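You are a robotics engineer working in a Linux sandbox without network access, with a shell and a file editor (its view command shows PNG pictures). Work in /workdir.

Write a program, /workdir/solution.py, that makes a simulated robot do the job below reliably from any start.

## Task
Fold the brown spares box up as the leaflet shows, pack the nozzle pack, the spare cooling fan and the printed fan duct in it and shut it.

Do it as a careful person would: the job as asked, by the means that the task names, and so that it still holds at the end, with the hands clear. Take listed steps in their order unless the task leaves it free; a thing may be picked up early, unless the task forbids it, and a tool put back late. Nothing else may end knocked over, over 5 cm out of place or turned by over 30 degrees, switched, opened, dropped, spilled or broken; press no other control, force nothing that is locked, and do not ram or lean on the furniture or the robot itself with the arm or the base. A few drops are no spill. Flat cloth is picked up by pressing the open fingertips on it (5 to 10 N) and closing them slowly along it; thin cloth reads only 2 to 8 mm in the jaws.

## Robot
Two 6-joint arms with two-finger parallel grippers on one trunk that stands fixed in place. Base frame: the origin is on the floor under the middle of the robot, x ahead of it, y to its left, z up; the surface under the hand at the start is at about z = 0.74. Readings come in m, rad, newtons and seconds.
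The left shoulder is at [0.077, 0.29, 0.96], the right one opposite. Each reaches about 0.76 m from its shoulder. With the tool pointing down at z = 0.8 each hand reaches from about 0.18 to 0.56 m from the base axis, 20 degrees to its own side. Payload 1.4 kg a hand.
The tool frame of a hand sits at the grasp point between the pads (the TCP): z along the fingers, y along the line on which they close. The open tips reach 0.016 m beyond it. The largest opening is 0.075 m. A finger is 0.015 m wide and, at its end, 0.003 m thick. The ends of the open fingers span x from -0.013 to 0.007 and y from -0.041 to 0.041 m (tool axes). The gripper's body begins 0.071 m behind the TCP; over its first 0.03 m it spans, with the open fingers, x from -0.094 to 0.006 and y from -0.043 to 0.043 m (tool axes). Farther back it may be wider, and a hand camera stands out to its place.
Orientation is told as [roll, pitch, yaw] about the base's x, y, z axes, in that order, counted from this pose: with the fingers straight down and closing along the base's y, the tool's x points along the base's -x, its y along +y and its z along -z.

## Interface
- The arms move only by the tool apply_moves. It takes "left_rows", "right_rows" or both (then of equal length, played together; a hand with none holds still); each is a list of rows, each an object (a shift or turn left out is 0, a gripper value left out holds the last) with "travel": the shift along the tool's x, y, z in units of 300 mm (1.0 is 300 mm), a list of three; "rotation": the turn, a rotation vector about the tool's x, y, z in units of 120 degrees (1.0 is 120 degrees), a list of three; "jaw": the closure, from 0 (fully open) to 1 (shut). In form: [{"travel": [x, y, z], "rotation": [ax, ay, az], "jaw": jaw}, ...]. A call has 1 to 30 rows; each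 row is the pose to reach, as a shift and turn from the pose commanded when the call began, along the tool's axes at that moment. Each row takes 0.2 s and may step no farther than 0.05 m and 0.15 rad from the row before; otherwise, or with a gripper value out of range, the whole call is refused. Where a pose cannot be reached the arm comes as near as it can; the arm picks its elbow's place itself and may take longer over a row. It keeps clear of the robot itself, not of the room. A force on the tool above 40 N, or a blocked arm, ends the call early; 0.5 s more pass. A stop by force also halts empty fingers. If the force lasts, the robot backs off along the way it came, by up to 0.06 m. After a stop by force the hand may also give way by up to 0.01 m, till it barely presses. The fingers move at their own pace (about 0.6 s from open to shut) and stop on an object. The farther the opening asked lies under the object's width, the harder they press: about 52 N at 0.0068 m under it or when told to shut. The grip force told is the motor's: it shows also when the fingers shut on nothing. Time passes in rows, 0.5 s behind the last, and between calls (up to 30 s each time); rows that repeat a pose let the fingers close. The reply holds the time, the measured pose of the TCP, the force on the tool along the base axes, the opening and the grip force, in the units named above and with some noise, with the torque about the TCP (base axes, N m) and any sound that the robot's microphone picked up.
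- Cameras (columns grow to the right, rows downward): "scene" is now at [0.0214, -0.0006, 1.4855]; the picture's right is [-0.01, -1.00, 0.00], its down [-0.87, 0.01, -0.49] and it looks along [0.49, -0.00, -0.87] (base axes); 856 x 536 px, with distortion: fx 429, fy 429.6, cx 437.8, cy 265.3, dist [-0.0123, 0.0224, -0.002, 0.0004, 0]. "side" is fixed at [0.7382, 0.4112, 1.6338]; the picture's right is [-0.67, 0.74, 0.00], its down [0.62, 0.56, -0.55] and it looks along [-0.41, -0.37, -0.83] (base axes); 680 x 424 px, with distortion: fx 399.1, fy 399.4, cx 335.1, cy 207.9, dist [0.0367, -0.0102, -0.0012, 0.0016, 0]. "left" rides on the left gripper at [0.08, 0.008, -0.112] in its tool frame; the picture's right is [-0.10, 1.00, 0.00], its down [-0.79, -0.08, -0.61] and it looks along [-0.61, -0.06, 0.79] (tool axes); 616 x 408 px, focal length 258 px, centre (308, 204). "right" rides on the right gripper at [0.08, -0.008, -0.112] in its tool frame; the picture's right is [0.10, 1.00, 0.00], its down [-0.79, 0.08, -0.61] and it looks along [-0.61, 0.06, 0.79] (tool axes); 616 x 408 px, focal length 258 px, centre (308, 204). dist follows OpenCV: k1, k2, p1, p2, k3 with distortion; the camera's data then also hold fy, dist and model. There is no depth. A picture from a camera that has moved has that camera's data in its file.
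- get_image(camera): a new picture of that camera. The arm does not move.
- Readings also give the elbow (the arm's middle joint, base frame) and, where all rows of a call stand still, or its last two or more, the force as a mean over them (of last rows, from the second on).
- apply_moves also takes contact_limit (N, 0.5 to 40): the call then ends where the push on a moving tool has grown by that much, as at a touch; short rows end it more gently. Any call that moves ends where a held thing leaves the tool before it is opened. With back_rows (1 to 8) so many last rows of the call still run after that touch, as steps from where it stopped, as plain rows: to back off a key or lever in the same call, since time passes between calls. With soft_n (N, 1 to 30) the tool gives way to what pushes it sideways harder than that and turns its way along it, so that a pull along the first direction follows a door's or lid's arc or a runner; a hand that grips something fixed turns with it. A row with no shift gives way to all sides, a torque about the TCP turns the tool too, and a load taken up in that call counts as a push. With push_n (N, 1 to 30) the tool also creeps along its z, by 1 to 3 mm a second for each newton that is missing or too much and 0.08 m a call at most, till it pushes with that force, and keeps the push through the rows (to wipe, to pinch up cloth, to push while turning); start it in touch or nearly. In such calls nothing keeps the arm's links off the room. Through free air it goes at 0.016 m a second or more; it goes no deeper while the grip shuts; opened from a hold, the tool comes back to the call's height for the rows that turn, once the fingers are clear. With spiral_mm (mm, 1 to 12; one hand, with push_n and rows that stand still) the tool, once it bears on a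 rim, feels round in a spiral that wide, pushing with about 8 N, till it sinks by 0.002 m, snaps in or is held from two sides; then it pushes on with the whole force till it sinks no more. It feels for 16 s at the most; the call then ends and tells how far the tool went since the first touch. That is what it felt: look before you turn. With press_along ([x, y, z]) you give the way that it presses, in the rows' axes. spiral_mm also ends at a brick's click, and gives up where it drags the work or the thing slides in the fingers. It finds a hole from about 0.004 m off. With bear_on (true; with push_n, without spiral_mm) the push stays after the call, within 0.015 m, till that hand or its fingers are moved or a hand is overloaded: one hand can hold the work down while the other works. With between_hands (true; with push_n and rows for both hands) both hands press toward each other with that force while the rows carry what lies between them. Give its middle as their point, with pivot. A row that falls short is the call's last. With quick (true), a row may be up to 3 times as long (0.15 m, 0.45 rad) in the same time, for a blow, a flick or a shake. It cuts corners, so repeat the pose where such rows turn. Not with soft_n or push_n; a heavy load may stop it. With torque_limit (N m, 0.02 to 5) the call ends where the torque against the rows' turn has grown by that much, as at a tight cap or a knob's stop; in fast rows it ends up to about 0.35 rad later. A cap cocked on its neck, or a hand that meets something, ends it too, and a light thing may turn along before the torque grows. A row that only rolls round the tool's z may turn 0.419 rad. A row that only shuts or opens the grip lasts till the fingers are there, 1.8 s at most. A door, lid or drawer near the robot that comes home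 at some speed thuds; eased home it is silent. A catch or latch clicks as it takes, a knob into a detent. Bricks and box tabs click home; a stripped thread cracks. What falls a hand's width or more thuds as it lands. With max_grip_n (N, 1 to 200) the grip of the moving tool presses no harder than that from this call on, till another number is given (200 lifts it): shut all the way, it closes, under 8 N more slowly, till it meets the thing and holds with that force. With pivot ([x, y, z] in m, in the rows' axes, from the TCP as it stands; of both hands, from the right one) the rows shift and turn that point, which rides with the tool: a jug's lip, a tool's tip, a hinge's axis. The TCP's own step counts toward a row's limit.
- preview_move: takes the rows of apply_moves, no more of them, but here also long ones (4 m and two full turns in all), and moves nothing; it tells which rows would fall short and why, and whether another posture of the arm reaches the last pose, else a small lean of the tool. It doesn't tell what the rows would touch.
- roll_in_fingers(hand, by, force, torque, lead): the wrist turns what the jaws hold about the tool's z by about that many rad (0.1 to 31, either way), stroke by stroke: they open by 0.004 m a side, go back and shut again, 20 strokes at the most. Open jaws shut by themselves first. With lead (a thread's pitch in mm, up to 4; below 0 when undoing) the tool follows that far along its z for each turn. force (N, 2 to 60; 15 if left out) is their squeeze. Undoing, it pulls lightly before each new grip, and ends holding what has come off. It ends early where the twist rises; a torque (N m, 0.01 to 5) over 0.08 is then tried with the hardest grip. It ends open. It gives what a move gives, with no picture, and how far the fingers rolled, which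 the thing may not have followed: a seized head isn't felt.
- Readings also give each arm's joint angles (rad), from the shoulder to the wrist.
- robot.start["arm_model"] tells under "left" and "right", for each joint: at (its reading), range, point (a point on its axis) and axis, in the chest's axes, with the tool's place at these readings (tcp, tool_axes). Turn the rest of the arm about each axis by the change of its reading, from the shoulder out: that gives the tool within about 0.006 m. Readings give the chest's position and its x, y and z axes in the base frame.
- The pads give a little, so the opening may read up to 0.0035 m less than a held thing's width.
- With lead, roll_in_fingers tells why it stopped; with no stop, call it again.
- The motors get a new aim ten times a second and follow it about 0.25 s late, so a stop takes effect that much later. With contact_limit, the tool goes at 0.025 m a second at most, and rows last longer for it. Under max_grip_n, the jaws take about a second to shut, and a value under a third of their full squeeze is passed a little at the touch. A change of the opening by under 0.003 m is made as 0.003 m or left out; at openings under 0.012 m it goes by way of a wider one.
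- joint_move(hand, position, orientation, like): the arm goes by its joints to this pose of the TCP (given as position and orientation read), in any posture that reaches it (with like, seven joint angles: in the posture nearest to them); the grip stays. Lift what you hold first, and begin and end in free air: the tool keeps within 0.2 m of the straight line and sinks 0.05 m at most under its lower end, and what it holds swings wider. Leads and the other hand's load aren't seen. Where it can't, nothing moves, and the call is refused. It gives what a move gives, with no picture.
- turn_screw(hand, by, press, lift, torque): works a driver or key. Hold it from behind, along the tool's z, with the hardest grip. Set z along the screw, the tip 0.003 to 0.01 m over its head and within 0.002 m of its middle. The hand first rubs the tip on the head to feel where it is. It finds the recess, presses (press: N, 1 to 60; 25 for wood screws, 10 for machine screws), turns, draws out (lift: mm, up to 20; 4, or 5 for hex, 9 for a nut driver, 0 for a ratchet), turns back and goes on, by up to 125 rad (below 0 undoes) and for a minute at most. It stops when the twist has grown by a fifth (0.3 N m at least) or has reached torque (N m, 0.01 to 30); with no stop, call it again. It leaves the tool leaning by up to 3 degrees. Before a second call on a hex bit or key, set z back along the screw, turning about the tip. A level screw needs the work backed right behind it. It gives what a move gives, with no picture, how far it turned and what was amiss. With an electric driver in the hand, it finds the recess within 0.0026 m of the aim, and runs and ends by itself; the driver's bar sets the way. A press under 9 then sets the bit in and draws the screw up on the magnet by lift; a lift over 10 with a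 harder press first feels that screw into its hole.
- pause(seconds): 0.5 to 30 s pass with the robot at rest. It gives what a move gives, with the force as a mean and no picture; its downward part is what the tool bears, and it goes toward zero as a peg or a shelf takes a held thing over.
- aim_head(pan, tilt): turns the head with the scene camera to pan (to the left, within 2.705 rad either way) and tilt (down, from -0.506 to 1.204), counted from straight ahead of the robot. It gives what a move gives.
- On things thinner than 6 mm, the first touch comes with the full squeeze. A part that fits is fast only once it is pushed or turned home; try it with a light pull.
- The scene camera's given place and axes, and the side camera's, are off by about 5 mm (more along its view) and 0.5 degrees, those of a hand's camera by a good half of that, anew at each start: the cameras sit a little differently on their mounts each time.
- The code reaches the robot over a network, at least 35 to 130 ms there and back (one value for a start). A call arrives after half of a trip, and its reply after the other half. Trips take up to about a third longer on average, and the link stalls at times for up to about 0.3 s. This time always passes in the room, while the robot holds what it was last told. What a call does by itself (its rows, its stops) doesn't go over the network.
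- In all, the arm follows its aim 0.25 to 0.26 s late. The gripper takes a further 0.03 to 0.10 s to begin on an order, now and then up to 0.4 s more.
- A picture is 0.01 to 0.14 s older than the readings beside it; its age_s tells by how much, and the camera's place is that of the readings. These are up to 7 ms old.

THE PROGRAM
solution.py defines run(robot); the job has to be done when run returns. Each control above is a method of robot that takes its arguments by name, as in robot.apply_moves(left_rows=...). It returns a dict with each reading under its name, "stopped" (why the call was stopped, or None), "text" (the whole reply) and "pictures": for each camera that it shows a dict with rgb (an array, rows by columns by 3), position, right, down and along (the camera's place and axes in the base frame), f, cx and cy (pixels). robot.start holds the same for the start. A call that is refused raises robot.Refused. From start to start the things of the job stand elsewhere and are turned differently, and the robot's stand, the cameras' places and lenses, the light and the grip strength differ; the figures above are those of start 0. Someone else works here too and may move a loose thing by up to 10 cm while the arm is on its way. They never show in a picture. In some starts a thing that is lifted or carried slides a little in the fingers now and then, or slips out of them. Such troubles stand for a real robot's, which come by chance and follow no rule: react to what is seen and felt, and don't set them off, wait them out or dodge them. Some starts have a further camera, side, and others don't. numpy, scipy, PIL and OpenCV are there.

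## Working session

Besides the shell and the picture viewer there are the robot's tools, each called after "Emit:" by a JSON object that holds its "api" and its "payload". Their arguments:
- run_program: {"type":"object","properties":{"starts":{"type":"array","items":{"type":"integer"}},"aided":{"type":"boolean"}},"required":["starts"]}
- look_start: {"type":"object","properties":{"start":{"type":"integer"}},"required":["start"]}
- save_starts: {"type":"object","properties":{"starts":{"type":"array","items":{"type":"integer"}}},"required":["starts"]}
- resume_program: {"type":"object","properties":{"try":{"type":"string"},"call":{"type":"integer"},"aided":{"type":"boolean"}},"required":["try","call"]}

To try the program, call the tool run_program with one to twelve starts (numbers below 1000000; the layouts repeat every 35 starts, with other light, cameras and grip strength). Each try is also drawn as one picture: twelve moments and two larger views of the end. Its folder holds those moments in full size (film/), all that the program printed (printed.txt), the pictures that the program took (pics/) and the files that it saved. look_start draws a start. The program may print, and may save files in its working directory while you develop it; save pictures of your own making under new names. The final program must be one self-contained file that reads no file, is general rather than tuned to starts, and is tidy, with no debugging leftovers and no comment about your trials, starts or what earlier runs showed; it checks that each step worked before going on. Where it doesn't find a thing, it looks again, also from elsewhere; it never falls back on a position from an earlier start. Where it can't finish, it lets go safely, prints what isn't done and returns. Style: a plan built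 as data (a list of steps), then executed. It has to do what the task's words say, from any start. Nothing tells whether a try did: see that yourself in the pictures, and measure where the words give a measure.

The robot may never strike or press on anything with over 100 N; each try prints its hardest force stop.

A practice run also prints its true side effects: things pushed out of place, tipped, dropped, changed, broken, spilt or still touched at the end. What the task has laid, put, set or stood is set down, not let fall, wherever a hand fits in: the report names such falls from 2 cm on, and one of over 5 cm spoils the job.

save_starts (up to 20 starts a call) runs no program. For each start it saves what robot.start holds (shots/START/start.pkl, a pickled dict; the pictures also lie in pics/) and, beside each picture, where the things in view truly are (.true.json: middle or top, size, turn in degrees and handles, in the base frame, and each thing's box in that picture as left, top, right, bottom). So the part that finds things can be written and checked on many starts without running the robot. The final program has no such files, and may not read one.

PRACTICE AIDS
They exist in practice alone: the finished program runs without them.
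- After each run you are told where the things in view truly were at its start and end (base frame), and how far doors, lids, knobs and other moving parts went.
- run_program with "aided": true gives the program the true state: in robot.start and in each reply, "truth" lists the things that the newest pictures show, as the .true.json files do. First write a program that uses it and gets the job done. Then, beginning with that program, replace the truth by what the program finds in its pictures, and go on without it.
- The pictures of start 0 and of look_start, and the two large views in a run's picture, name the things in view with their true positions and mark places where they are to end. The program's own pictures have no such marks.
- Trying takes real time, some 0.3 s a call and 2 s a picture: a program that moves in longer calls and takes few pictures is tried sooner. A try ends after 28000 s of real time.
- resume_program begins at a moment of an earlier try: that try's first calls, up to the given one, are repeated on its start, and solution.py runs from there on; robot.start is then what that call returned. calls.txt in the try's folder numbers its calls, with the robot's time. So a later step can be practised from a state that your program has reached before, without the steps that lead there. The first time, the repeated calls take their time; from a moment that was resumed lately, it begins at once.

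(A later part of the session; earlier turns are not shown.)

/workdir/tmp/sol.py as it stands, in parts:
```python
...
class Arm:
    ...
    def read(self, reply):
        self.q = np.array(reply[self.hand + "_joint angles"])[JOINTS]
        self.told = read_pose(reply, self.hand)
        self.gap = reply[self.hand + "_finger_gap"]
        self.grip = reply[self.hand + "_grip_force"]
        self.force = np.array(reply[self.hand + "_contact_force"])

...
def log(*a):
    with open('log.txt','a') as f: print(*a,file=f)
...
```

```bash
cd /workdir && cat build.sh && wc -l src/* && cat src/70_pack.py && cat src/90_plan.py src/99_run.py
```

```text
#!/bin/bash
# build.sh [exp file]: solution.py = src/* (+ dev harness + experiment)
cd /workdir; if [ -n "$1" ]; then cat $(ls src/*.py | grep -v 99_) exp/_dev.py "$1" > solution.py; else cat src/*.py > solution.py; fi
python3 -m py_compile solution.py
    78 src/00_head.py
   167 src/10_box.py
   146 src/20_arm.py
   125 src/30_vision.py
   173 src/40_belief.py
   104 src/45_room.py
   111 src/47_find.py
   251 src/50_rig.py
   130 src/55_survey.py
   526 src/60_fold.py
   147 src/70_pack.py
   131 src/90_plan.py
     8 src/99_run.py
  2097 total
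# ---------------------------------------------------------------- packing

# Place on the box's floor (mm), and the yaws in the box that suit each spare.
BERTHS = {FAN: ((31, 35), (0, 90, 180, 270)), DUCT: ((-31, 35), (0, 90, 180, 270)), PACK: ((0, -23), (0, 180))}
HOLD = 12             # newtons with which a spare is gripped


def grip_on(name, foot, yaw, side, pitch, play=0.0, skew=0.0):
    """The fingertips at a spare's foot, closing along its y (side 0, 180) or its x (side 90, 270)."""
    width = np.ptp(SPARES[name], axis=0)[0 if side % 180 else 1]
    if name == DUCT and side % 180:
        foot, width = foot + about(Z, yaw) @ (0, 0.014, 0), 0.028
    R = about(Z, yaw + side + skew) @ about(Y, pitch) @ DOWN
    return Pose(foot + 0.006 * sin(abs(pitch)) * Z, R, min(width + play, OPEN))


def above(pose, height=0.06):
    return pose.changed(height * (Z - 0.4 * pose.R[:, 2]))


class Packer(Folder):
    """Puts the spares in the box."""

    def berths(self, name):
        """Where in the box a spare is to lie: at its own place, or the nearest one that is free."""
        wanted, yaws = BERTHS[name]
        outline = SPARES[name][SPARES[name][:, 2] == 0] * 1000
        rim = np.vstack([outline, (outline + np.roll(outline, 1, 0)) / 2, [[0, 0, 0]]])

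        def cost(place):
            points = np.array([self.box.at(*point) for point in rim + (*place, 8)])
            room = min([0.01] + [block_distance(points, *self.room.blocks[other]).min() for other in self.stowed])
            return norm(np.subtract(place, wanted)) / 1000 - 20 * room

        place = min([wanted, *product(range(-35, 36, 7), range(-23, 36, 6))], key=cost)
        return [(self.box.at(*place, 1.4), self.box.yaw + yaw) for yaw in yaws]

    def halts(self, hand):
        """Free places within easy reach where a spare can be set down to be gripped anew."""
        shoulder, places = self.arms[hand].points[0], []
        for radius, bearing in product((0.42, 0.47, 0.37), range(-15, 46, 6)):
            foot = self.ground(shoulder + about(Z, bearing * -np.sign(shoulder[1])) @ X * radius)
            rim = foot + 0.045 * np.array([(cos(a), sin(a), 0.1) for a in range(0, 360, 45)])
            level = all(self.ground(point)[2] == foot[2] for point in rim) and rim[:, 0].min() > self.table_edge
            room = [block_distance(foot, *block) for key, block in self.room.blocks.items() if key != "board"]
            if level and min(self.box.distance(foot), *room) > 0.06:
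                places += [(foot, bearing * -np.sign(shoulder[1]) + yaw) for yaw in range(0, 360, 90)]
        return places[:16]

    def best_setting(self, hand, name, side, pitch, places):
        """How well, where among places and at what pitch a spare gripped in this way can be set down."""
        def worth(way):
            pose = grip_on(name, *places[way[0]], side, way[1], 0.008)
            ease = self.ease(hand, [above(pose, 0.07), pose.changed(0.006 * Z)], ())
            return min(ease, 0.2) + 1 - (way[1] - pitch) / 60 if ease else 0

        way = max(product(range(len(places)), (pitch, pitch + 12)), key=worth)
        return worth(way), *way

    def plan_move(self, hand, name, places, skews=(0,)):
        """Side, pitch and skew of the grip that takes a spare to one of the places most easily, or None."""
        ways = []
        for side, pitch, skew in product((0, 90, 180, 270), (-15, -30, -45, -60), skews):
            pose = grip_on(name, *self.spares[name], side, pitch, 0.024, skew)
            ease = self.ease(hand, [above(pose), pose.changed(0.006 * Z)])
            setting = ease and self.best_setting(hand, name, side, pitch, places)[0]
            if setting:
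                narrow = name == DUCT and side % 180
                ways.append((min(ease, 0.2) + setting + pitch / 400 - abs(skew) / 200 + 0.05 * bool(narrow), side, pitch, skew))
        log('  move',name,fm(max(ways),1,2) if ways else None)
        return max(ways)[1:] if ways else None

    def take_spare(self, hand, name):
        """Grip a spare and lift it."""
        for _ in range(4):
            self.room.blocks.pop(name, None)
            grip = self.plan_move(hand, name, self.berths(name))
            grip = grip or self.plan_move(hand, name, self.halts(hand), (0, 20, -20))
            if not grip:
                raise Setback(f"the {hand} arm does not reach the {name}")
            (side, pitch, skew), (foot, yaw) = grip, self.spares[name]
            self.go(hand, above(grip_on(name, foot, yaw, side, pitch, 0.05, skew)))
            if not self.find_spare(name, self.picture(hand), foot, 0.14, 0.001):
                raise Setback(f"the {name} is not where it was")
            found, turned = self.spares[name][0], (self.spares[name][1] - yaw + ALIKE[name] / 2) % ALIKE[name] - ALIKE[name] / 2
            if norm(found - foot) < 0.025 and abs(turned) < 20:
                break
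        else:
            raise Setback(f"the {name} does not stay in one place")
        self.room.blocks.pop(name)
        pose = partial(grip_on, name, found, yaw + turned, side, pitch, skew=skew)
        self.follow(0.005, **{hand: [above(pose(0.026), 0.03), pose(0.026).changed(0.004 * Z), pose(0.026).changed(-0.001 * Z)]})
        trace('down',self,hand)
        self.follow(0.003, HOLD, 0.02, **{hand: [pose(-0.008)] * 4})
        self.carrying = name, side, pitch
        trace('shut',self,hand)
        self.follow(0.006, HOLD, 0.02, **{hand: [pose(-0.008).changed(0.015 * Z), above(pose(-0.008))]})
        trace('lifted',self,hand)

    def set_spare_down(self, hand, find_places):
        """Set the spare in the fingers down at one of the places that find_places gives, if the arm can."""
        (name, side, pitch), places = self.carrying, find_places()
        worth, choice, pitch = self.best_setting(hand, name, side, pitch, places)
        if not worth:
            return False

        def pose(play):
            return grip_on(name, *places[choice], side, pitch, play)

        self.go(hand, above(pose(0), 0.07).changed(gap=0.0))
        if self.box.distance(pose(0).tip) < 0.01:
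            self.look(hand)
            places = find_places()
        if self.arms[hand].gap < 0.012:
            raise Slipped(f"the {name} has left the fingers")
        self.follow(0.005, HOLD, 0.02, **{hand: [above(pose(-0.008), 0.065)]
                                          + [pose(-0.008).changed(z * Z) for z in (0.025, 0.006, -0.002)]})
        trace('set',self,hand)
        loose, self.carrying = pose(0).changed(gap=min(self.arms[hand].gap + 0.01, OPEN)), None
        self.follow(0.002, **{hand: [loose] * 3})
        self.follow(0.005, **{hand: [above(loose, 0.02), above(loose, 0.07)]})
        self.note_spare(name, *places[choice])
        trace('off',self,hand)
        return True

    def packed(self, name):
        """Whether a spare lies in the box, clear of where the wings and the flap will be."""
        foot, yaw = self.spares[name]
        corners = (SPARES[name] @ about(Z, yaw).T + foot - self.box.p) @ self.box.R
        if abs(corners[:, 0]).max() < 0.076 and corners[:, 1].min() > -0.054 and corners[:, 1].max() < 0.072:
            self.stowed[name] = np.r_[(foot - self.box.p) @ self.box.R[:, :2] * 1000, 1.4], yaw - self.box.yaw
        return name in self.stowed

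    def pack(self, hand, name):
        for _ in range(3):
            if not self.carrying:
                if self.packed(name):
                    return
                self.take_spare(hand, name)
            if not any(self.set_spare_down(hand, places) for places in (partial(self.berths, name), partial(self.halts, hand))):
                raise Setback(f"the {hand} arm finds no place for the {name}")
            if not self.find_spare(name, self.picture(hand), self.spares[name][0], 0.1, 0.001):
                raise Setback(f"the {name} is not where it was set down")
        if not self.packed(name):
            raise Setback(f"the {name} is not in the box")


# ---------------------------------------------------------------- the job

class Job(Packer):

    def raise_side(self, hand, name):
        self.raise_panel(hand, name, 49.2, 89, 78, places=(0, 20, -20))

    def raise_first_side(self, hand):
        handy = self.arms[hand].points[0] + 0.38 * X
        nearer = min(("sideL", "sideR"), key=lambda name: norm(Crease(self.box, name).origin - handy) - self.box[name])
        self.raise_panel(hand, nearer, 49.2, 89, 60, places=(0, 25, -25))

    def crease_inner_wall(self):
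        self.raise_panel("left", "inner", 46.8, 52, 45, (3, 41), 0, places=(0, -15, 15, -30, 30))

    def curl_inner_wall(self):
        for _ in range(4):
            if self.box["inner"] > 85:
                return
            self.pinch("left", "inner", 46.8, 170, [53], range(-20, 21, 5), 30)
            self.gauge("left", "inner", 50, 93)
        raise Setback("the inner wall does not curl")

    def raise_front_wall(self):
        for _ in range(6):
            start = self.box["front"]
            if start > 47:
                return
            inset = np.interp(start, (0, 26, 33), (12, 16, 22))
            peak = self.pinch("left", "front", 56, 89, [inset], (-20, -25, -15, -30), 50)
            self.gauge("left", "front", start, rest_angle(peak))
        raise Setback("the front wall does not stay up")

    def lock_roll(self):
        if self.box["front"] > 84:
            return
        self.pin("left", [(0, 100, 1.4), (0, 150, 1.4), (-40, 150, 1.4)], 10)
        self.staple("right")
        self.press_ridge("left")
        self.park("right")
        self.view()
        self.belief.loosen(0.006, 2)
        self.look("left", [partial(self.belief.expect, 1.5, front=90, top=90, inner=90),
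                           partial(self.belief.expect, 6, front=54, top=35, inner=83)])
        if self.box["front"] < 84:
            raise Setback("the tabs are not in their slots")

    def shut_lid(self):
        if self.box["lid"] < 86:
            self.sweep("left", 66)
            self.tuck_flap("right")
        self.park("right")
        self.view()
        self.belief.loosen(0.008, 3)
        self.look("left", [partial(self.belief.expect, 4, **choice) for choice in LID_CHOICES])
        if self.box["lid"] < 86 or self.box["flap"] < 75:
            raise Setback("the lid is not shut")
        self.park()

    def let_go(self):
        """Take both hands off the work and out of the way; a spare in the fingers stays there."""
        if self.carrying and self.arms["right"].gap < 0.012:
            self.carrying = None
        for hand in HANDS:
            here = self.here(hand)
            gap = 0.0 if self.carrying and hand == "right" else min(here.gap + 0.015, OPEN)
            free = here.changed(0.003 * Z, gap=gap)
            with suppress(Setback):
                self.follow(0.004, HOLD, **{hand: [free] * 3 + [free.changed(-0.04 * free.R[:, 2]), above(free, 0.07)]
                                            if here.tip[2] < TABLE + 0.2 else free})
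        self.park()

    def recover(self):
        self.let_go()
        self.refind_box()
        self.search("leaflet or the board", self.find_surroundings)
        for name in SPARES:
            if name in self.stowed:
                self.note_spare(name, self.box.at(*self.stowed[name][0]), self.box.yaw + self.stowed[name][1])
            elif not (self.carrying and self.carrying[0] == name):
                self.search(name, partial(self.find_spare, name, reach=0.45))

    def give_up(self):
        with suppress(Setback, self.robot.Refused):
            if self.carrying:
                self.set_spare_down("right", partial(self.halts, "right"))
        with suppress(Setback, self.robot.Refused):
            self.let_go()


PLAN = [
    ("find the things", Job.survey),
    ("gauge the left arm", Job.calibrate, "left"),
    ("look again", Job.survey),
    ("raise one side", Job.raise_first_side, "left"),
    ("lay the box ready", Job.lay_box, "left", 0.21),
    ("raise the near side", Job.raise_side, "left", "sideL"),
    ("raise the far side", Job.raise_side, "left", "sideR"),
    ("crease the inner wall", Job.crease_inner_wall),
    *[("fold an ear in", Job.fold_ear, "left", ear, 92) for ear in ("fearL", "fearR", "bearR", "bearL")],
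    ("curl the inner wall", Job.curl_inner_wall),
    ("raise the front wall", Job.raise_front_wall),
    ("lay the box between the arms", Job.lay_box, "left", 0.14),
    ("clear the way", Job.park, "left"),
    ("gauge the right arm", Job.calibrate, "right"),
    ("roll the front wall over till its tabs click", Job.lock_roll),
    ("crease the flap", Job.raise_panel, "left", "flap", 39.8, 55, 49),
    *[("fold a wing in", partial(Job.raise_panel, beyond=3, places=(0, 10, -10)), "left", wing, 40.5, 95, 90)
      for wing in ("wingL", "wingR")],
    ("lift the lid", Job.lift_lid, "left"),
    ("stand the back wall up", Job.stand_lid, "left"),
    ("clear the way", Job.park, "left"),
    *[("pack the " + name, Job.pack, "right", name) for name in BERTHS],
    ("shut the lid", Job.shut_lid),
]


def carry_out(job, label, action, *arguments):
    """Take one step of the plan, starting anew from a fresh look after a setback; returns whether it worked."""
    for attempt in range(5):
        try:
            if attempt:
                job.recover()
            action(job, *arguments)
            return True
        except (Setback, job.robot.Refused) as setback:
            print(f"{label}: {setback}")
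            setback_log(job,setback)
    return False


def run(robot):
    job = Job(robot)
    for done, step in enumerate(PLAN):
        if not carry_out(job, *step):
            job.give_up()
            print("Not done: " + "; ".join(label for label, *_ in PLAN[done:]))
            return
    print("The box is folded, packed and shut.")
```

```bash
cd /workdir && cat exp/_dev.py && cat tmp/g2.py && cat q.sh l.sh
```

```text
# ================================================================ DEV HARNESS
import os, pickle, time, traceback
TRUTH={'left side':'sideL','right side':'sideR','left front ear':'fearL','right front ear':'fearR','left back ear':'bearL','right back ear':'bearR','front wall':'front','wall top':'top','inner wall':'inner','back wall':'back','lid':'lid','left lid wing':'wingL','right lid wing':'wingR','lid flap':'flap','':'box','nozzle pack':'pack','spare cooling fan':'fan','printed fan duct':'duct'}
def log(*a):
    with open('log.txt','a') as f: print(*a,file=f)
SHOWN={}
def fm(v,k=1,d=0): return ','.join(f'{x*k:.{d}f}' for x in np.ravel(v))
class Spy:
    def __init__(s,robot):
        s.r=robot; s.start=robot.start; s.Refused=robot.Refused; s.n=0; s.truth={}; s.fresh={}; s.note(robot.start); s.t=0; s.hook=None
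    def note(s,r):
        s.t=r.get('t',0) or getattr(s,'t',0); s.reply=r
        if 'truth' in r:
            s.fresh={}
            for t in r['truth']:
                n=TRUTH.get(t['name'].replace('brown spares box','').strip())
                if n: s.truth[n]=s.fresh[n]=t
        return r
    def __getattr__(s,name):
        def call(**k):
            s.n+=1; r=s.note(getattr(s.r,name)(**k))
            ex=[l for l in r.get('text','').split('\n') if l and not l.startswith(('stops so','left_','right_','t:','chest','head','left joints','right joints'))]
            if ex and name!='get_image': log('    >>',s.n,' '.join(ex)[:200])
            return r
        return call
def plain(rig):
    B=rig.belief
    return dict(n=rig.robot.n,box=(B.box.p,B.box.R,B.box.angles),scene=B.scene,P=B.P,seen=B.seen_at,blocks=rig.room.blocks,truth=rig.robot.truth,
        arms={h:dict(vars(a)) for h,a in rig.arms.items()},goal={h:dict(vars(g)) for h,g in rig.goal.items()},extra={k:v for k,v in vars(rig).items() if k not in ('robot','arms','belief','room','goal')})
def mark(rig,name):
    pickle.dump(plain(rig),open(f'mark_{name}.pkl','wb')); log(f'== mark {name} call {rig.robot.n} t={rig.robot.t:.0f}')
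def restore(robot,path):
    import glob
    run,name=path.split(':'); d=pickle.load(open((glob.glob(f'/workdir/runs/{run}')+glob.glob(f'/workdir/runs/{run}_*'))[0]+f'/mark_{name}.pkl','rb'))
    rig=TOP.__new__(TOP); rig.robot=robot; robot.n=d['n']; robot.truth={**d['truth'],**robot.truth}; rig.arms={}; rig.goal={}
    for h in HANDS:
        a=Arm.__new__(Arm); a.adrift=False; vars(a).update(d['arms'][h]); rig.arms[h]=a
        rig.goal[h]=Pose(**{k:v for k,v in d['goal'][h].items() if k!='point'})
    B=rig.belief=Belief(rig.arms); B.box=Box(*d['box']); B.scene=d['scene']; B.P=d['P']; B.seen_at=d['seen']
    rig.room=Room(rig.arms); rig.room.blocks=d['blocks']; rig.heard=''; rig.table_edge=0.2; rig.glance=None; rig.spares={}; rig.tried=[]; rig.stowed={}; rig.carrying=None; vars(rig).update(d['extra'])
    return rig
def show(rig,tag='',hands=''):
    s=rig.robot; b=rig.box; o=f'{s.n:3d} {tag}'
    for h in hands:
        h={'l':'left','r':'right'}[h]; a=rig.arms[h]; g=rig.goal[h]; me=rig.here(h).by(g.finger)
        o+=f" {h[0]}:{fm(b.R.T@(me.tip-b.p),1e3)} e {fm(b.R.T@(me.tip-g.tip),1e3)} dR {fm(np.degrees(b.R.T@rotvec(me.R@g.R.T)))} F {fm(b.R.T@a.force)} g{a.gap*1e3:.0f}/{a.grip:.0f} |"
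    t=s.fresh.get('box')
    if t: o+=f" box {fm(b.R.T@(np.array(t['centre'])-b.p),1e3)} y{t['yaw']-b.yaw:.0f} t{t['tilt']}"
    ch=[(n,t['now']) for n,t in s.fresh.items() if 'now' in t and abs(t['now']-SHOWN.get(n,0))>1.5]; SHOWN.update(ch)
    log(o,' '.join(f"{n}={v:.0f}" for n,v in ch))
def beliefs(rig):
    log('    belief',' '.join(f"{n}={rig.box[n]:.0f}±{rig.belief.spread(n):.0f}" for n in NAMES[1:] if abs(rig.box[n])>.7 or rig.belief.spread(n)>1))
def cheat(rig,spread=2):
    rig.belief.expect(spread,**{n:t['now'] for n,t in rig.robot.fresh.items() if 'now' in t and (abs(t['now'])>.5 or abs(rig.box[n])>.5)})
def overlay(rig,name,edges,ok):
    im=edges.camera.image.astype(np.uint8)[...,::-1].copy()
    for (u,v),k in zip(edges.uv,ok): cv2.circle(im,(int(u*8),int(v*8)),6,(0,255,0) if k else (0,0,255),-1,cv2.LINE_AA,3)
    os.makedirs('ov',exist_ok=True); cv2.imwrite(f'ov/{rig.robot.n:03d}_{name}.png',im)
def peek(rig,name):
    if name in HANDS: a=rig.box.R.T@(rig.here(name).tip-rig.box.p)
    e,ok=rig.look(name); overlay(rig,name,e,ok)
    d=fm(rig.box.R.T@(rig.here(name).tip-rig.box.p)-a,1e3,1) if name in HANDS else ''
    log(f'    look {rig.robot.n} {name} {ok.sum()}/{len(ok)} {d}')
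def snap(rig,name='scene'): rig.robot.get_image(camera=name)
def runner(f,state=None):
    def run(robot):
        spy=Spy(robot); rig=restore(spy,state) if state else TOP(spy)
        try: f(rig)
        except Exception as e:
            log('EXC',repr(e),' < '.join(f'{x.name}:{x.lineno}' for x in traceback.extract_tb(e.__traceback__)[:0:-1])); show(rig,'end','lr'); snap(rig)
    return run
def dev_start(rig):
    """truth-aided start: place the box, calibrate both hands"""
    t=rig.robot.truth['box']; rig.belief.place(*t['centre'][:2],t['yaw'],0.002,0.6)
    rig.room.blocks['leaflet']=(np.array([t['centre'][0]+0.28,t['centre'][1]+.05,TABLE+.13]),np.eye(3),np.array([.08,.22,.135]))
    for h in HANDS: rig.belief.see_fingers(Camera(rig.robot.start['pictures'][h]),h)
def park(rig,h):
    a=rig.arms[h]; s=1 if h=='left' else -1
    rig.go(h,Pose([0.30,s*0.48,0.98],tool_axes(-Z,camera=np.array([-1,-s*.6,0]))))
def calibrate(rig,h,views):
    for (x,y,z),yaw,tilt in views:
        R=rig.box.R@about(Z,yaw)@about(X,tilt[0])@about(Y,tilt[1])@tool_axes(-Z,camera=-X)
        try: rig.go(h,Pose(rig.box.at(x,y,z),R))
        except Setback as e: log('   skip',e); continue
        peek(rig,h)
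def remark(rig):
    rig.room.blocks['leaflet']=leaflet_block(0.569,0.162,8.5)
    for a in rig.arms.values():
        if not hasattr(a,'wanted'): a.wanted=a.aim; a.lead=np.zeros(6)
def trace(tag,rig,hands=''):
    show(rig,tag,hands if hands=="lr" else hands[:1])
def seen_log(rig,name,before,e,ok):
    overlay(rig,name,e,ok); T=rig.robot.fresh; d=''
    if name in HANDS:
        now=rig.belief.snapshot(); a=rig.box.R.T@(rig.here(name).tip-rig.box.p); rig.belief.shift_from(before,np.zeros(STATES))
        d=fm(a-rig.box.R.T@(rig.here(name).tip-rig.box.p),1e3); rig.belief.shift_from(now,np.zeros(STATES))
    w=getattr(rig,'tried',None) and rig.tried[-1][0]; m=e.panel==INDEX.get(w or 'base'); d+=f' [{ok[m].sum()}/{m.sum()}]' if w and len(m) else ''
    log(f'    look {rig.robot.n} {name[0]} {ok.sum()}/{len(ok)} {d}',' '.join(f"{n}={rig.box[n]:.0f}/{T[n]['now']:.0f}" for n in NAMES[1:] if n in T and abs(rig.box[n]-T[n]['now'])>6.5))
def peek(rig,name): return rig.look(name)
_wait=Rig.wait
def _w(rig,t):
    _wait(rig,t)
    if getattr(rig,'check_aim',0):
        for h,a in rig.arms.items():
            p,R,pts,ax=a.chain(a.q); J=a.jacobian(p,pts,ax); w=np.r_[a.force,rig.robot.reply[h+'_ft_torque']]
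            log('   aim',h,fm(a.aim-a.q,1e3),'est',fm(-J.T@w/SERVO,1e3),'tip err',fm((J@(a.aim-a.q+J.T@w/SERVO))[:3],1e3,1))
Rig.wait=_w
TOP=Job
def setback_log(rig,e):
    log('!! SETBACK',str(e)[:90],' < '.join(f'{x.name}' for x in traceback.extract_tb(e.__traceback__)[:0:-1])); show(rig,'at','lr'); rig.robot.fails=getattr(rig.robot,'__dict__').get('fails',0)+1
    if rig.robot.fails>MAXFAIL: raise RuntimeError('too many setbacks')
MAXFAIL=4
def steps(rig,first=0,last=99):
    for k,step in list(enumerate(PLAN))[first:last+1]:
        log(f'-- {k} {step[0]} @{rig.robot.n}')
        if not carry_out(rig,*step): log('GAVE UP'); snap(rig); return
        mark(rig,str(k))
    log('ALL DONE')
exec(open('tmp/g1.py').read().split("if __name__")[0])
LAY=pickle.load(open('tmp/layouts.pkl','rb'))
LAY[13]['leaf']=(.62,.25,0); LAY[24]['leaf']=(.74,.2,0); LAY[32]['leaf']=(.63,.1,0)
def layout_(s):
    rig=dry(start=s); T=rig.robot.truth; rig.table_edge=round((LAY[s]['edge']-.017-.19)/.05)*.05+.19
    d=np.array(T['duct']['centre']); d[2]=TABLE
    rig.room.blocks.update(leaflet=leaflet_block(*LAY[s]['leaf']),board=block_round(BOARD,d,T['duct']['yaw']))
    for n,k in ((PACK,'pack'),(FAN,'fan'),(DUCT,'duct')):
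        rig.spares[n]=np.r_[T[k]['centre'][:2],.749],T[k]['yaw']; fake_spare(rig,n)
    rig.park(); return rig
sol.log=lambda *a:L.append(' '.join(map(str,a)))
for s in eval(sys.argv[2]):
    rig=layout_(s); L=[]; o=f'{s} e{rig.table_edge:.2f}'
    if sys.argv[1]=='lay':
        try:
            rig.raise_first_side('left'); o+=' '+' '.join(l.split()[1] for l in L if 'pinch' in l)+f" {rig.box['sideL']:.0f},{rig.box['sideR']:.0f}"; rig.lay_box('left',.21)
        except Setback as e: o+=' FAIL '+str(e)
        print(o,[l for l in L if 'pinch' not in l],fm(rig.box.p[:2],1e3),flush=True)
    else:
        rig.belief.place(max(.39,rig.table_edge+.108),.14,0); rig.belief.expect(1,sideL=90,sideR=90,fearL=90,fearR=90,bearL=90,bearR=90,front=90,top=90,inner=90,back=48,lid=20,flap=58,wingL=95,wingR=95)
        t=time.time()
        for n in BERTHS:
            try:
                L.clear(); rig.pack('right',n); o+=f" | {n[-4:]} "+' ; '.join(l.split()[-1].replace('.00','') for l in L if 'move' in l)
            except Setback as e: o+=f' | {n[-4:]} FAIL {e}'; rig.carrying=None; rig.park()
        print(o,f'{time.time()-t:.0f}s',flush=True)
#!/bin/bash
# q.sh N tail width: like l.sh, without the routine lines
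./l.sh ${1:-1} 900 ${3:-170} | grep -vE "^ *look [0-9]* [lrs] [0-9/]* [-0-9,]* *(\[[0-9/]*\])? *$| (bent|off) l:.*xxxx" | tail -${2:-100}
#!/bin/bash
# l.sh N [tail]: compact logs of the newest N runs
for d in $(ls -d /workdir/runs/* | tail -${1:-1}); do echo "#### $d"; grep -vE "^== mark| bite | grip " $d/log.txt | sed -E 's/ dR [-0-9,]+//g; s/ t0//; s/np.float64//g; s/  +/ /g' | cut -c1-${3:-150} | tail -${2:-60}; tail -3 $d/printed.txt; done
```

```bash
cd /workdir && sed -i 's/product((0, 90, 180, 270), (-15, -30, -45, -60), skews)/product((0, 90, 180, 270), (-15, -30, -45, -52), skews)/' src/70_pack.py && ./build.sh exp/e8.py && time python3 tmp/g2.py pack "(6,14,15,22,25,27)"; cat src/00_head.py src/50_rig.py
```

```text
6 e0.34 |  fan None ; 1.13,180,-52,20 | duct 1.29,180,-45,0 | pack 1.20,180,-30,0 2s
14 e0.34 |  fan 1.29,90,-45,0 | duct 1.29,90,-45,0 | pack None ; 1.19,90,-52,0 ; 1.32,90,-30,0 2s
15 e0.34 |  fan 1.25,270,-45,0 | duct 1.37,270,-30,0 | pack 1.32,270,-30,0 1s
22 e0.29 |  fan 1.29,180,-45,0 | duct 1.29,90,-45,0 | pack None ; 1.19,90,-52,0 ; 1.32,90,-30,0 3s
25 e0.29 |  fan 1.29,90,-45,0 | duct 1.29,90,-45,0 | pack 1.05,90,-45,0 1s
27 e0.29 |  fan 1.29,90,-45,0 | duct 1.32,180,-30,0 | pack 1.05,90,-45,0 1s
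"""Fold the spares box as its leaflet shows, pack the three spares in it and shut it."""
import re
from contextlib import suppress
from functools import partial
from itertools import product

import cv2
import numpy as np
from scipy.spatial.transform import Rotation

HANDS = ("left", "right")
OTHER = {"left": "right", "right": "left"}
TABLE = 0.74
X, Y, Z = np.eye(3)


class Setback(Exception):
    """A step did not work out; the message says what is amiss."""


class Slipped(Setback):
    """What the fingers held has left them."""


# ---------------------------------------------------------------- geometry

def sin(degrees):
    return np.sin(np.radians(degrees))


def cos(degrees):
    return np.cos(np.radians(degrees))


def norm(v):
    return np.linalg.norm(v, axis=-1)


def unit(v):
    v = np.asarray(v, float)
    return v / np.maximum(norm(v), 1e-12)[..., None]


def skew(a):
    return np.array([[0, -a[2], a[1]], [a[2], 0, -a[0]], [-a[1], a[0], 0.0]])


def turn(vector):
    """Rotation matrix of a rotation vector (rad)."""
    angle = np.sqrt(np.dot(vector, vector))
    if angle < 1e-9:
        return np.eye(3)
    k = skew(np.asarray(vector) / angle)
    return np.eye(3) + np.sin(angle) * k + (1 - np.cos(angle)) * k @ k


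def about(axis, degrees):
    return turn(np.asarray(axis, float) * np.radians(degrees))


def rotvec(R):
    v = np.array([R[2, 1] - R[1, 2], R[0, 2] - R[2, 0], R[1, 0] - R[0, 1]]) / 2
    s, c = np.sqrt(v @ v), (R[0, 0] + R[1, 1] + R[2, 2] - 1) / 2
    if c < -0.99:
        return Rotation.from_matrix(R).as_rotvec()
    return v * (np.arctan2(s, c) / s if s > 1e-9 else 1.0)


def squared_up(columns):
    u, _, v = np.linalg.svd(np.array(columns, float).T)
    return u @ v


def read_pose(reply, hand):
    turned = Rotation.from_euler("xyz", reply[hand + "_orientation"]).as_matrix()
    return np.array(reply[hand + "_position"], float), turned @ np.diag([-1.0, 1.0, -1.0])


# ---------------------------------------------------------------- moving

class Pose:
    """A pose of the tool, told by the tip of one finger (-1, 1) or the middle between the tips (0)."""

    def __init__(self, tip, R, gap=OPEN, finger=0, force=(0, 0, 0), torque=(0, 0, 0)):
        self.tip, self.R, self.gap, self.finger = np.array(tip, float), R, gap, finger
        self.force, self.torque = np.array(force, float), np.array(torque, float)

    @property
    def point(self):
        return np.array([0.001, self.finger * max(self.gap, 0) / 2, REACH])

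    @property
    def p(self):
        return self.tip - self.R @ self.point

    def changed(self, shift=(0, 0, 0), **changes):
        return Pose(**{**vars(self), "tip": self.tip + shift, **changes})

    def by(self, finger):
        """The same pose, told by another finger."""
        return self.changed(self.R[:, 1] * (finger - self.finger) * self.gap / 2, finger=finger)

    def toward(self, other, share):
        start = vars(self.by(other.finger))
        blend = {key: start[key] + (value - start[key]) * share for key, value in vars(other).items() if key != "R"}
        return Pose(R=self.R @ turn(rotvec(self.R.T @ other.R) * share), **blend)


def tool_axes(fingers, camera=None, closing=None):
    """Tool axes from the fingers' direction and roughly where the camera sits or the jaws close."""
    z = unit(fingers)
    y = unit(np.cross(z, camera)) if closing is None else unit(closing - z * (z @ closing))
    return np.column_stack([np.cross(y, z), y, z])


DOWN = tool_axes(-Z, camera=-X)


class Rig:
    """The robot, moved by joint paths and by true poses."""

    def __init__(self, robot):
        self.robot = robot
        self.arms = {hand: Arm(hand, robot.start) for hand in HANDS}
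        self.belief, self.room = Belief(self.arms), Room(self.arms)
        self.goal = {hand: self.here(hand) for hand in HANDS}
        self.heard = ""

    @property
    def box(self):
        return self.belief.box

    def here(self, hand):
        arm = self.arms[hand]
        p, R = arm.pose()
        return Pose(p + R @ (0.001, 0, REACH), R, arm.gap)

    def take(self, reply):
        for arm in self.arms.values():
            arm.read(reply)
        self.heard += " ".join(line for line in reply["text"].splitlines() if line.startswith("heard"))
        return reply

    def play(self, paths, **options):
        """Run through joint paths {hand: [(readings, gap), ...]}, a row for each entry."""
        while any(paths.values()):
            paths = {hand: self.paced(hand, path) for hand, path in paths.items()}
            count = max(len(path) for path in paths.values())
            paths = {hand: path + path[-1:] * (count - len(path)) for hand, path in paths.items()}
            rows = {hand + "_rows": self.arms[hand].rows(path[:30]) for hand, path in paths.items()}
            reply = self.take(self.robot.apply_moves(**rows, **options))
            short = re.search(r"\(row (\d+):.*short by", reply["text"])
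            if reply["stopped"] and not short:
                for hand, arm in self.arms.items():
                    arm.aim_here()
                    arm.adrift, self.goal[hand] = True, self.here(hand)
                raise (Slipped if "left the tool" in reply["stopped"] else Setback)(reply["stopped"])
            if short:
                for hand in paths:
                    arm = self.arms[hand]
                    arm.wanted, arm.aim, arm.aim_pose = arm.aims[min(int(short[1]), len(arm.aims)) - 1]
                    arm.adrift, self.goal[hand] = True, self.here(hand)
                raise Setback("a move fell short")
            paths = {hand: path[30:] for hand, path in paths.items()}

    def paced(self, hand, path):
        """The path with rows put in wherever a step would be too long."""
        arm, out = self.arms[hand], []
        last, last_pose = arm.wanted, arm.chain(arm.wanted)
        for q, gap in path:
            p, R = arm.chain(q)[:2]
            count = int(max(norm(p - last_pose[0]) / 0.036, norm(rotvec(last_pose[1].T @ R)) / 0.11,
                            abs(q - last).max() / 0.14)) + 1
            out += [(last + (q - last) * k / count, gap) for k in range(1, count + 1)]
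            last, last_pose = q, (p, R)
        return out

    def joint_path(self, hand, poses):
        arm, path = self.arms[hand], []
        q = arm.q
        for pose in poses:
            q, short = arm.solve(pose.p, pose.R, q)
            if short > 0.03:
                raise Setback(f"the {hand} arm does not reach")
            aim = q + arm.straining(q, pose.tip, pose.force, pose.torque)
            path.append((np.clip(aim, arm.limits[0] + 0.01, arm.limits[1] - 0.01), pose.gap))
        return path

    def follow(self, step=0.008, squeeze=200, bite=0.0, **routes):
        """Take each hand through its poses in straight lines, by about step (m) a row.

        The jaws aim bite (m) under the poses' gap, and press with squeeze (N) at most.
        """
        routes = {hand: [self.goal[hand]] + (r if isinstance(r, list) else [r]) for hand, r in routes.items()}
        legs = max(len(r) for r in routes.values())
        routes = {hand: r + r[-1:] * (legs - len(r)) for hand, r in routes.items()}
        dense = {hand: [] for hand in routes}
        for k in range(legs - 1):
            count = int(max(max(norm(a.p - b.p), 0.06 * norm(rotvec(a.R.T @ b.R)), abs(a.gap - b.gap) / 2,
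                                norm(a.force - b.force) * step / 4) / step
                            for a, b in (r[k:k + 2] for r in routes.values()))) + 1
            for hand, r in routes.items():
                dense[hand] += [r[k].toward(r[k + 1], (j + 1) / count) for j in range(count)]
        paths = {hand: self.joint_path(hand, poses) for hand, poses in dense.items()}
        self.goal.update({hand: r[-1] for hand, r in routes.items()})
        self.play({hand: [(q, gap - bite) for q, gap in path] for hand, path in paths.items()}, max_grip_n=squeeze)

    def insist(self, hand, pose, most, step=0.005, **grip):
        """Go to the pose against a resistance of up to `most` N; returns how far it is missed."""
        force = self.goal[hand].force
        for _ in range(4):
            self.follow(step, **grip, **{hand: pose.changed(force=force)})
            miss = pose.tip - self.here(hand).by(pose.finger).tip
            if norm(miss) < 0.002 or norm(force) > 0.99 * most:
                break
            force = force + 0.8 * self.arms[hand].stiffness(pose.tip) @ miss
            force *= min(1, most / norm(force))
        return miss

    def wait(self, seconds):
        self.take(self.robot.pause(seconds=seconds))

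    def swing(self, hand, postures, gap):
        """Go by the joints through these postures."""
        path, last = [], self.arms[hand].wanted
        for q in postures:
            count = int(abs(q - last).max() / 0.1) + 1
            path += [(last + (q - last) * k / count, gap) for k in range(1, count + 1)]
            last = q
        self.play({hand: path})
        self.goal[hand] = self.here(hand)

    def other_balls(self, hand):
        other = self.arms[OTHER[hand]]
        return balls(other, other.q, other.gap)

    def posture(self, hand, pose, within=0.001):
        """Readings that reach the pose, or None."""
        arm = self.arms[hand]
        bearing = np.arctan2(*(pose.p - arm.points[0])[1::-1])
        for seed in (arm.q, arm.facing(bearing)):
            q, short = arm.solve(pose.p, pose.R, seed)
            if short < within:
                return q
        return None

    def bears(self, hand, q, pose):
        """Whether the arm can be aimed as far beyond the posture as the pose's force needs."""
        arm = self.arms[hand]
        if not pose.force.any():
            return True
        strain = arm.straining(q, pose.tip, pose.force, pose.torque)
        room = block_distance(balls(arm, q + strain, pose.gap), *TRUNK) - RADII
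        return abs(strain).max() < 0.44 and room.min() > 0.005

    def rehearse(self, hand, poses, touching=NAMES):
        """Postures for as many of the poses as the arm can go through, and its least margin up to each.

        The hand may touch the panels named in touching, and those that lie flat.
        """
        arm, q = self.arms[hand], self.posture(hand, poses[0])
        postures, margins, touching = [], [1.0], [*touching, *self.box.flat()]
        for pose in poses if q is not None else ():
            before = q
            q, short = arm.solve(pose.p, pose.R, q)
            margin = min((q - arm.limits[0]).min(), (arm.limits[1] - q).min(), (q[2] - 0.15) / 2,
                         30 * self.room.clearance(hand, q, pose.gap),
                         0.06 + 20 * (self.box.distance(balls(arm, q, pose.gap), touching) - RADII).min())
            if short > 0.001 or abs(q - before).max() > 1.2 or margin < 0.06 or not self.bears(hand, q, pose):
                break
            postures.append(q)
            margins.append(min(margin, margins[-1]))
        return postures, margins[1:]

    def ease(self, hand, poses, touching=NAMES):
        """The least margin with which an arm goes through all these poses, 0 if it cannot."""
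        postures, margins = self.rehearse(hand, poses, touching)
        return margins[-1] if len(postures) == len(poses) else 0.0

    def go(self, hand, pose):
        """Bring the hand to the pose through free air."""
        q = self.posture(hand, pose, 0.01)
        if q is None:
            raise Setback(f"the {hand} arm does not reach")
        self.go_to_posture(hand, q, pose.gap)
        self.goal[hand] = pose

    def go_to_posture(self, hand, q, gap):
        arm = self.arms[hand]
        way = self.room.route(hand, arm.wanted, q, max(gap, arm.gap), self.box, self.other_balls(hand))
        self.swing(hand, way, gap)
        if arm.adrift:
            p, R = arm.aim_pose
            angles = Rotation.from_matrix(R @ np.diag([-1.0, 1.0, -1.0])).as_euler("xyz")
            self.take(self.robot.joint_move(hand=hand, position=p.tolist(), orientation=angles.tolist(),
                                            like=np.insert(arm.aim, 2, 0).tolist()))
            arm.adrift = False

    def look(self, name, guesses=(lambda: None,)):
        """Take in a picture of the box; one that does not bear out where the box should be changes nothing."""
        camera = self.picture(name)
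        before, P = self.belief.snapshot(), self.belief.P.copy()
        edges, fits = self.belief.see_best(camera, name, guesses, self.room.hides)
        seen_log(self,name,before,edges,fits)
        if fits.sum() < max(25, 0.45 * len(fits)):
            self.belief.shift_from(before, np.zeros(STATES))
            self.belief.P = P
            raise Setback("the box is not as it was thought to be")

    def gauge(self, hand, name, low, high):
        """Look how far a crease stands, which is somewhere from low to high."""
        angles = np.linspace(high, low, int((high - low) / 18) + 2)
        self.look(hand, [partial(self.belief.expect, 8, **{name: angle}) for angle in angles])
        return self.box[name]

    def picture(self, name):
        camera = Camera(self.robot.get_image(camera=name)["pictures"][name])
        if name in HANDS:
            arm = self.arms[name]
            R = camera.R @ arm.eye_axes.T
            p, _, points, axes = arm.chain(arm.q)
            crept = np.r_[camera.p - R @ arm.eye - arm.told[0], rotvec(R @ arm.told[1].T)]
            arm.q = arm.q + np.linalg.lstsq(arm.jacobian(p, points, axes), crept, rcond=0.02)[0]
            arm.told = camera.p - R @ arm.eye, R
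            self.belief.fade_play(name)
        self.belief.set_camera(camera, name)
        return camera


real	0m11.769s
user	0m11.889s
sys	0m0.068s
```

```bash
cd /workdir && cat > sm.py <<'EOF'
#!/usr/bin/env python3
"""sm.py N [ctx]: compact summary of newest N runs (or run numbers given as 067,068)"""
import sys,glob,re,os
a=sys.argv[1] if len(sys.argv)>1 else '1'; ctx=int(sys.argv[2]) if len(sys.argv)>2 else 0
runs=sorted(glob.glob('/workdir/runs/*'))
ds=[d for d in runs if os.path.basename(d)[:3] in a.split(',')] if len(a)>2 else runs[-int(a):]
def sq(l): return re.sub(r'  +',' ',re.sub(r' dR [-0-9,]+| t0\b|np.float64','',l)).rstrip()[:190]
for d in ds:
    print('####',os.path.basename(d))
    if not os.path.exists(d+'/log.txt'): print(open(d+'/printed.txt').read()[-600:]); continue
    L=open(d+'/log.txt').read().split('\n'); marks=[]
    for i,l in enumerate(L):
        m=re.match(r'== mark (\S+) call (\d+) t=(\d+)',l)
        if m: marks.append(f'{m[1]}@{m[2]}'); t=m[3]
        if l.startswith(('!!','EXC','GAVE','ALL DONE')):
            if marks: print(' ',' '.join(marks)); marks=[]
            if l.startswith(('!!','EXC')):
                for x in L[max(0,i-ctx):i]: print('    ',sq(x))
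            print(f'{i+1}:',sq(l))
    if marks: print(' ',' '.join(marks))
EOF
chmod +x sm.py; ./sm.py 063,064,065,066; cat exp/e8.py
```

```text
#### 063_start0
  0@6 1@19 2@24
29: !! SETBACK a move fell short play < follow < pinch < raise_panel < raise_first_side
  3@65
62: !! SETBACK the left arm does not reach joint_path < follow < slide_box < lay_box
  4@84 5@100 6@108 7@124 8@134 9@144 10@154 11@165 12@173 13@205 14@213 15@215 16@229
213: !! SETBACK the box is not as it was thought to be look < lock_roll
233: !! SETBACK stopped in row 11 (right hand): the held thing left the tool; the commanded pose is now th play < follow < staple < lock_roll
264: !! SETBACK the box is not as it was thought to be look < lock_roll
266: EXC RuntimeError('too many setbacks') setback_log:2135 < carry_out:2020 < steps:2140 < <lambda>:2143
#### 064_start0
  17@271 18@287
61: !! SETBACK stopped in row 21 (left hand): the force on the tool passed its limit at 40 N (the reading play < follow < pinch < raise_panel
81: !! SETBACK the box is not as it was thought to be look < pinch < raise_panel
108: !! SETBACK the box is not as it was thought to be look < gauge < raise_panel
140: !! SETBACK the box is not as it was thought to be look < pinch < raise_panel
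  19@409 20@433 21@449
249: !! SETBACK the box is not as it was thought to be look < sweep < stand_lid
251: EXC RuntimeError('too many setbacks') setback_log:2141 < carry_out:2026 < steps:2146 < <lambda>:2149
#### 065_start0
  22@468 23@469 24@480 25@491
40: !! SETBACK the nozzle pack is not where it was take_spare < pack
50: !! SETBACK the nozzle pack is not where it was take_spare < pack
60: !! SETBACK the nozzle pack is not where it was take_spare < pack
70: !! SETBACK the nozzle pack is not where it was take_spare < pack
  26@558
113: !! SETBACK stopped in row 3 (left hand): the held thing left the tool; the commanded pose is now the play < follow < tuck_flap < shut_lid
115: EXC RuntimeError('too many setbacks') setback_log:2144 < carry_out:2028 < steps:2149 < <lambda>:2152
#### 066_start0
  24@480 25@491 26@502 27@546
58: ALL DONE
run=runner(lambda rig:steps(rig))
```

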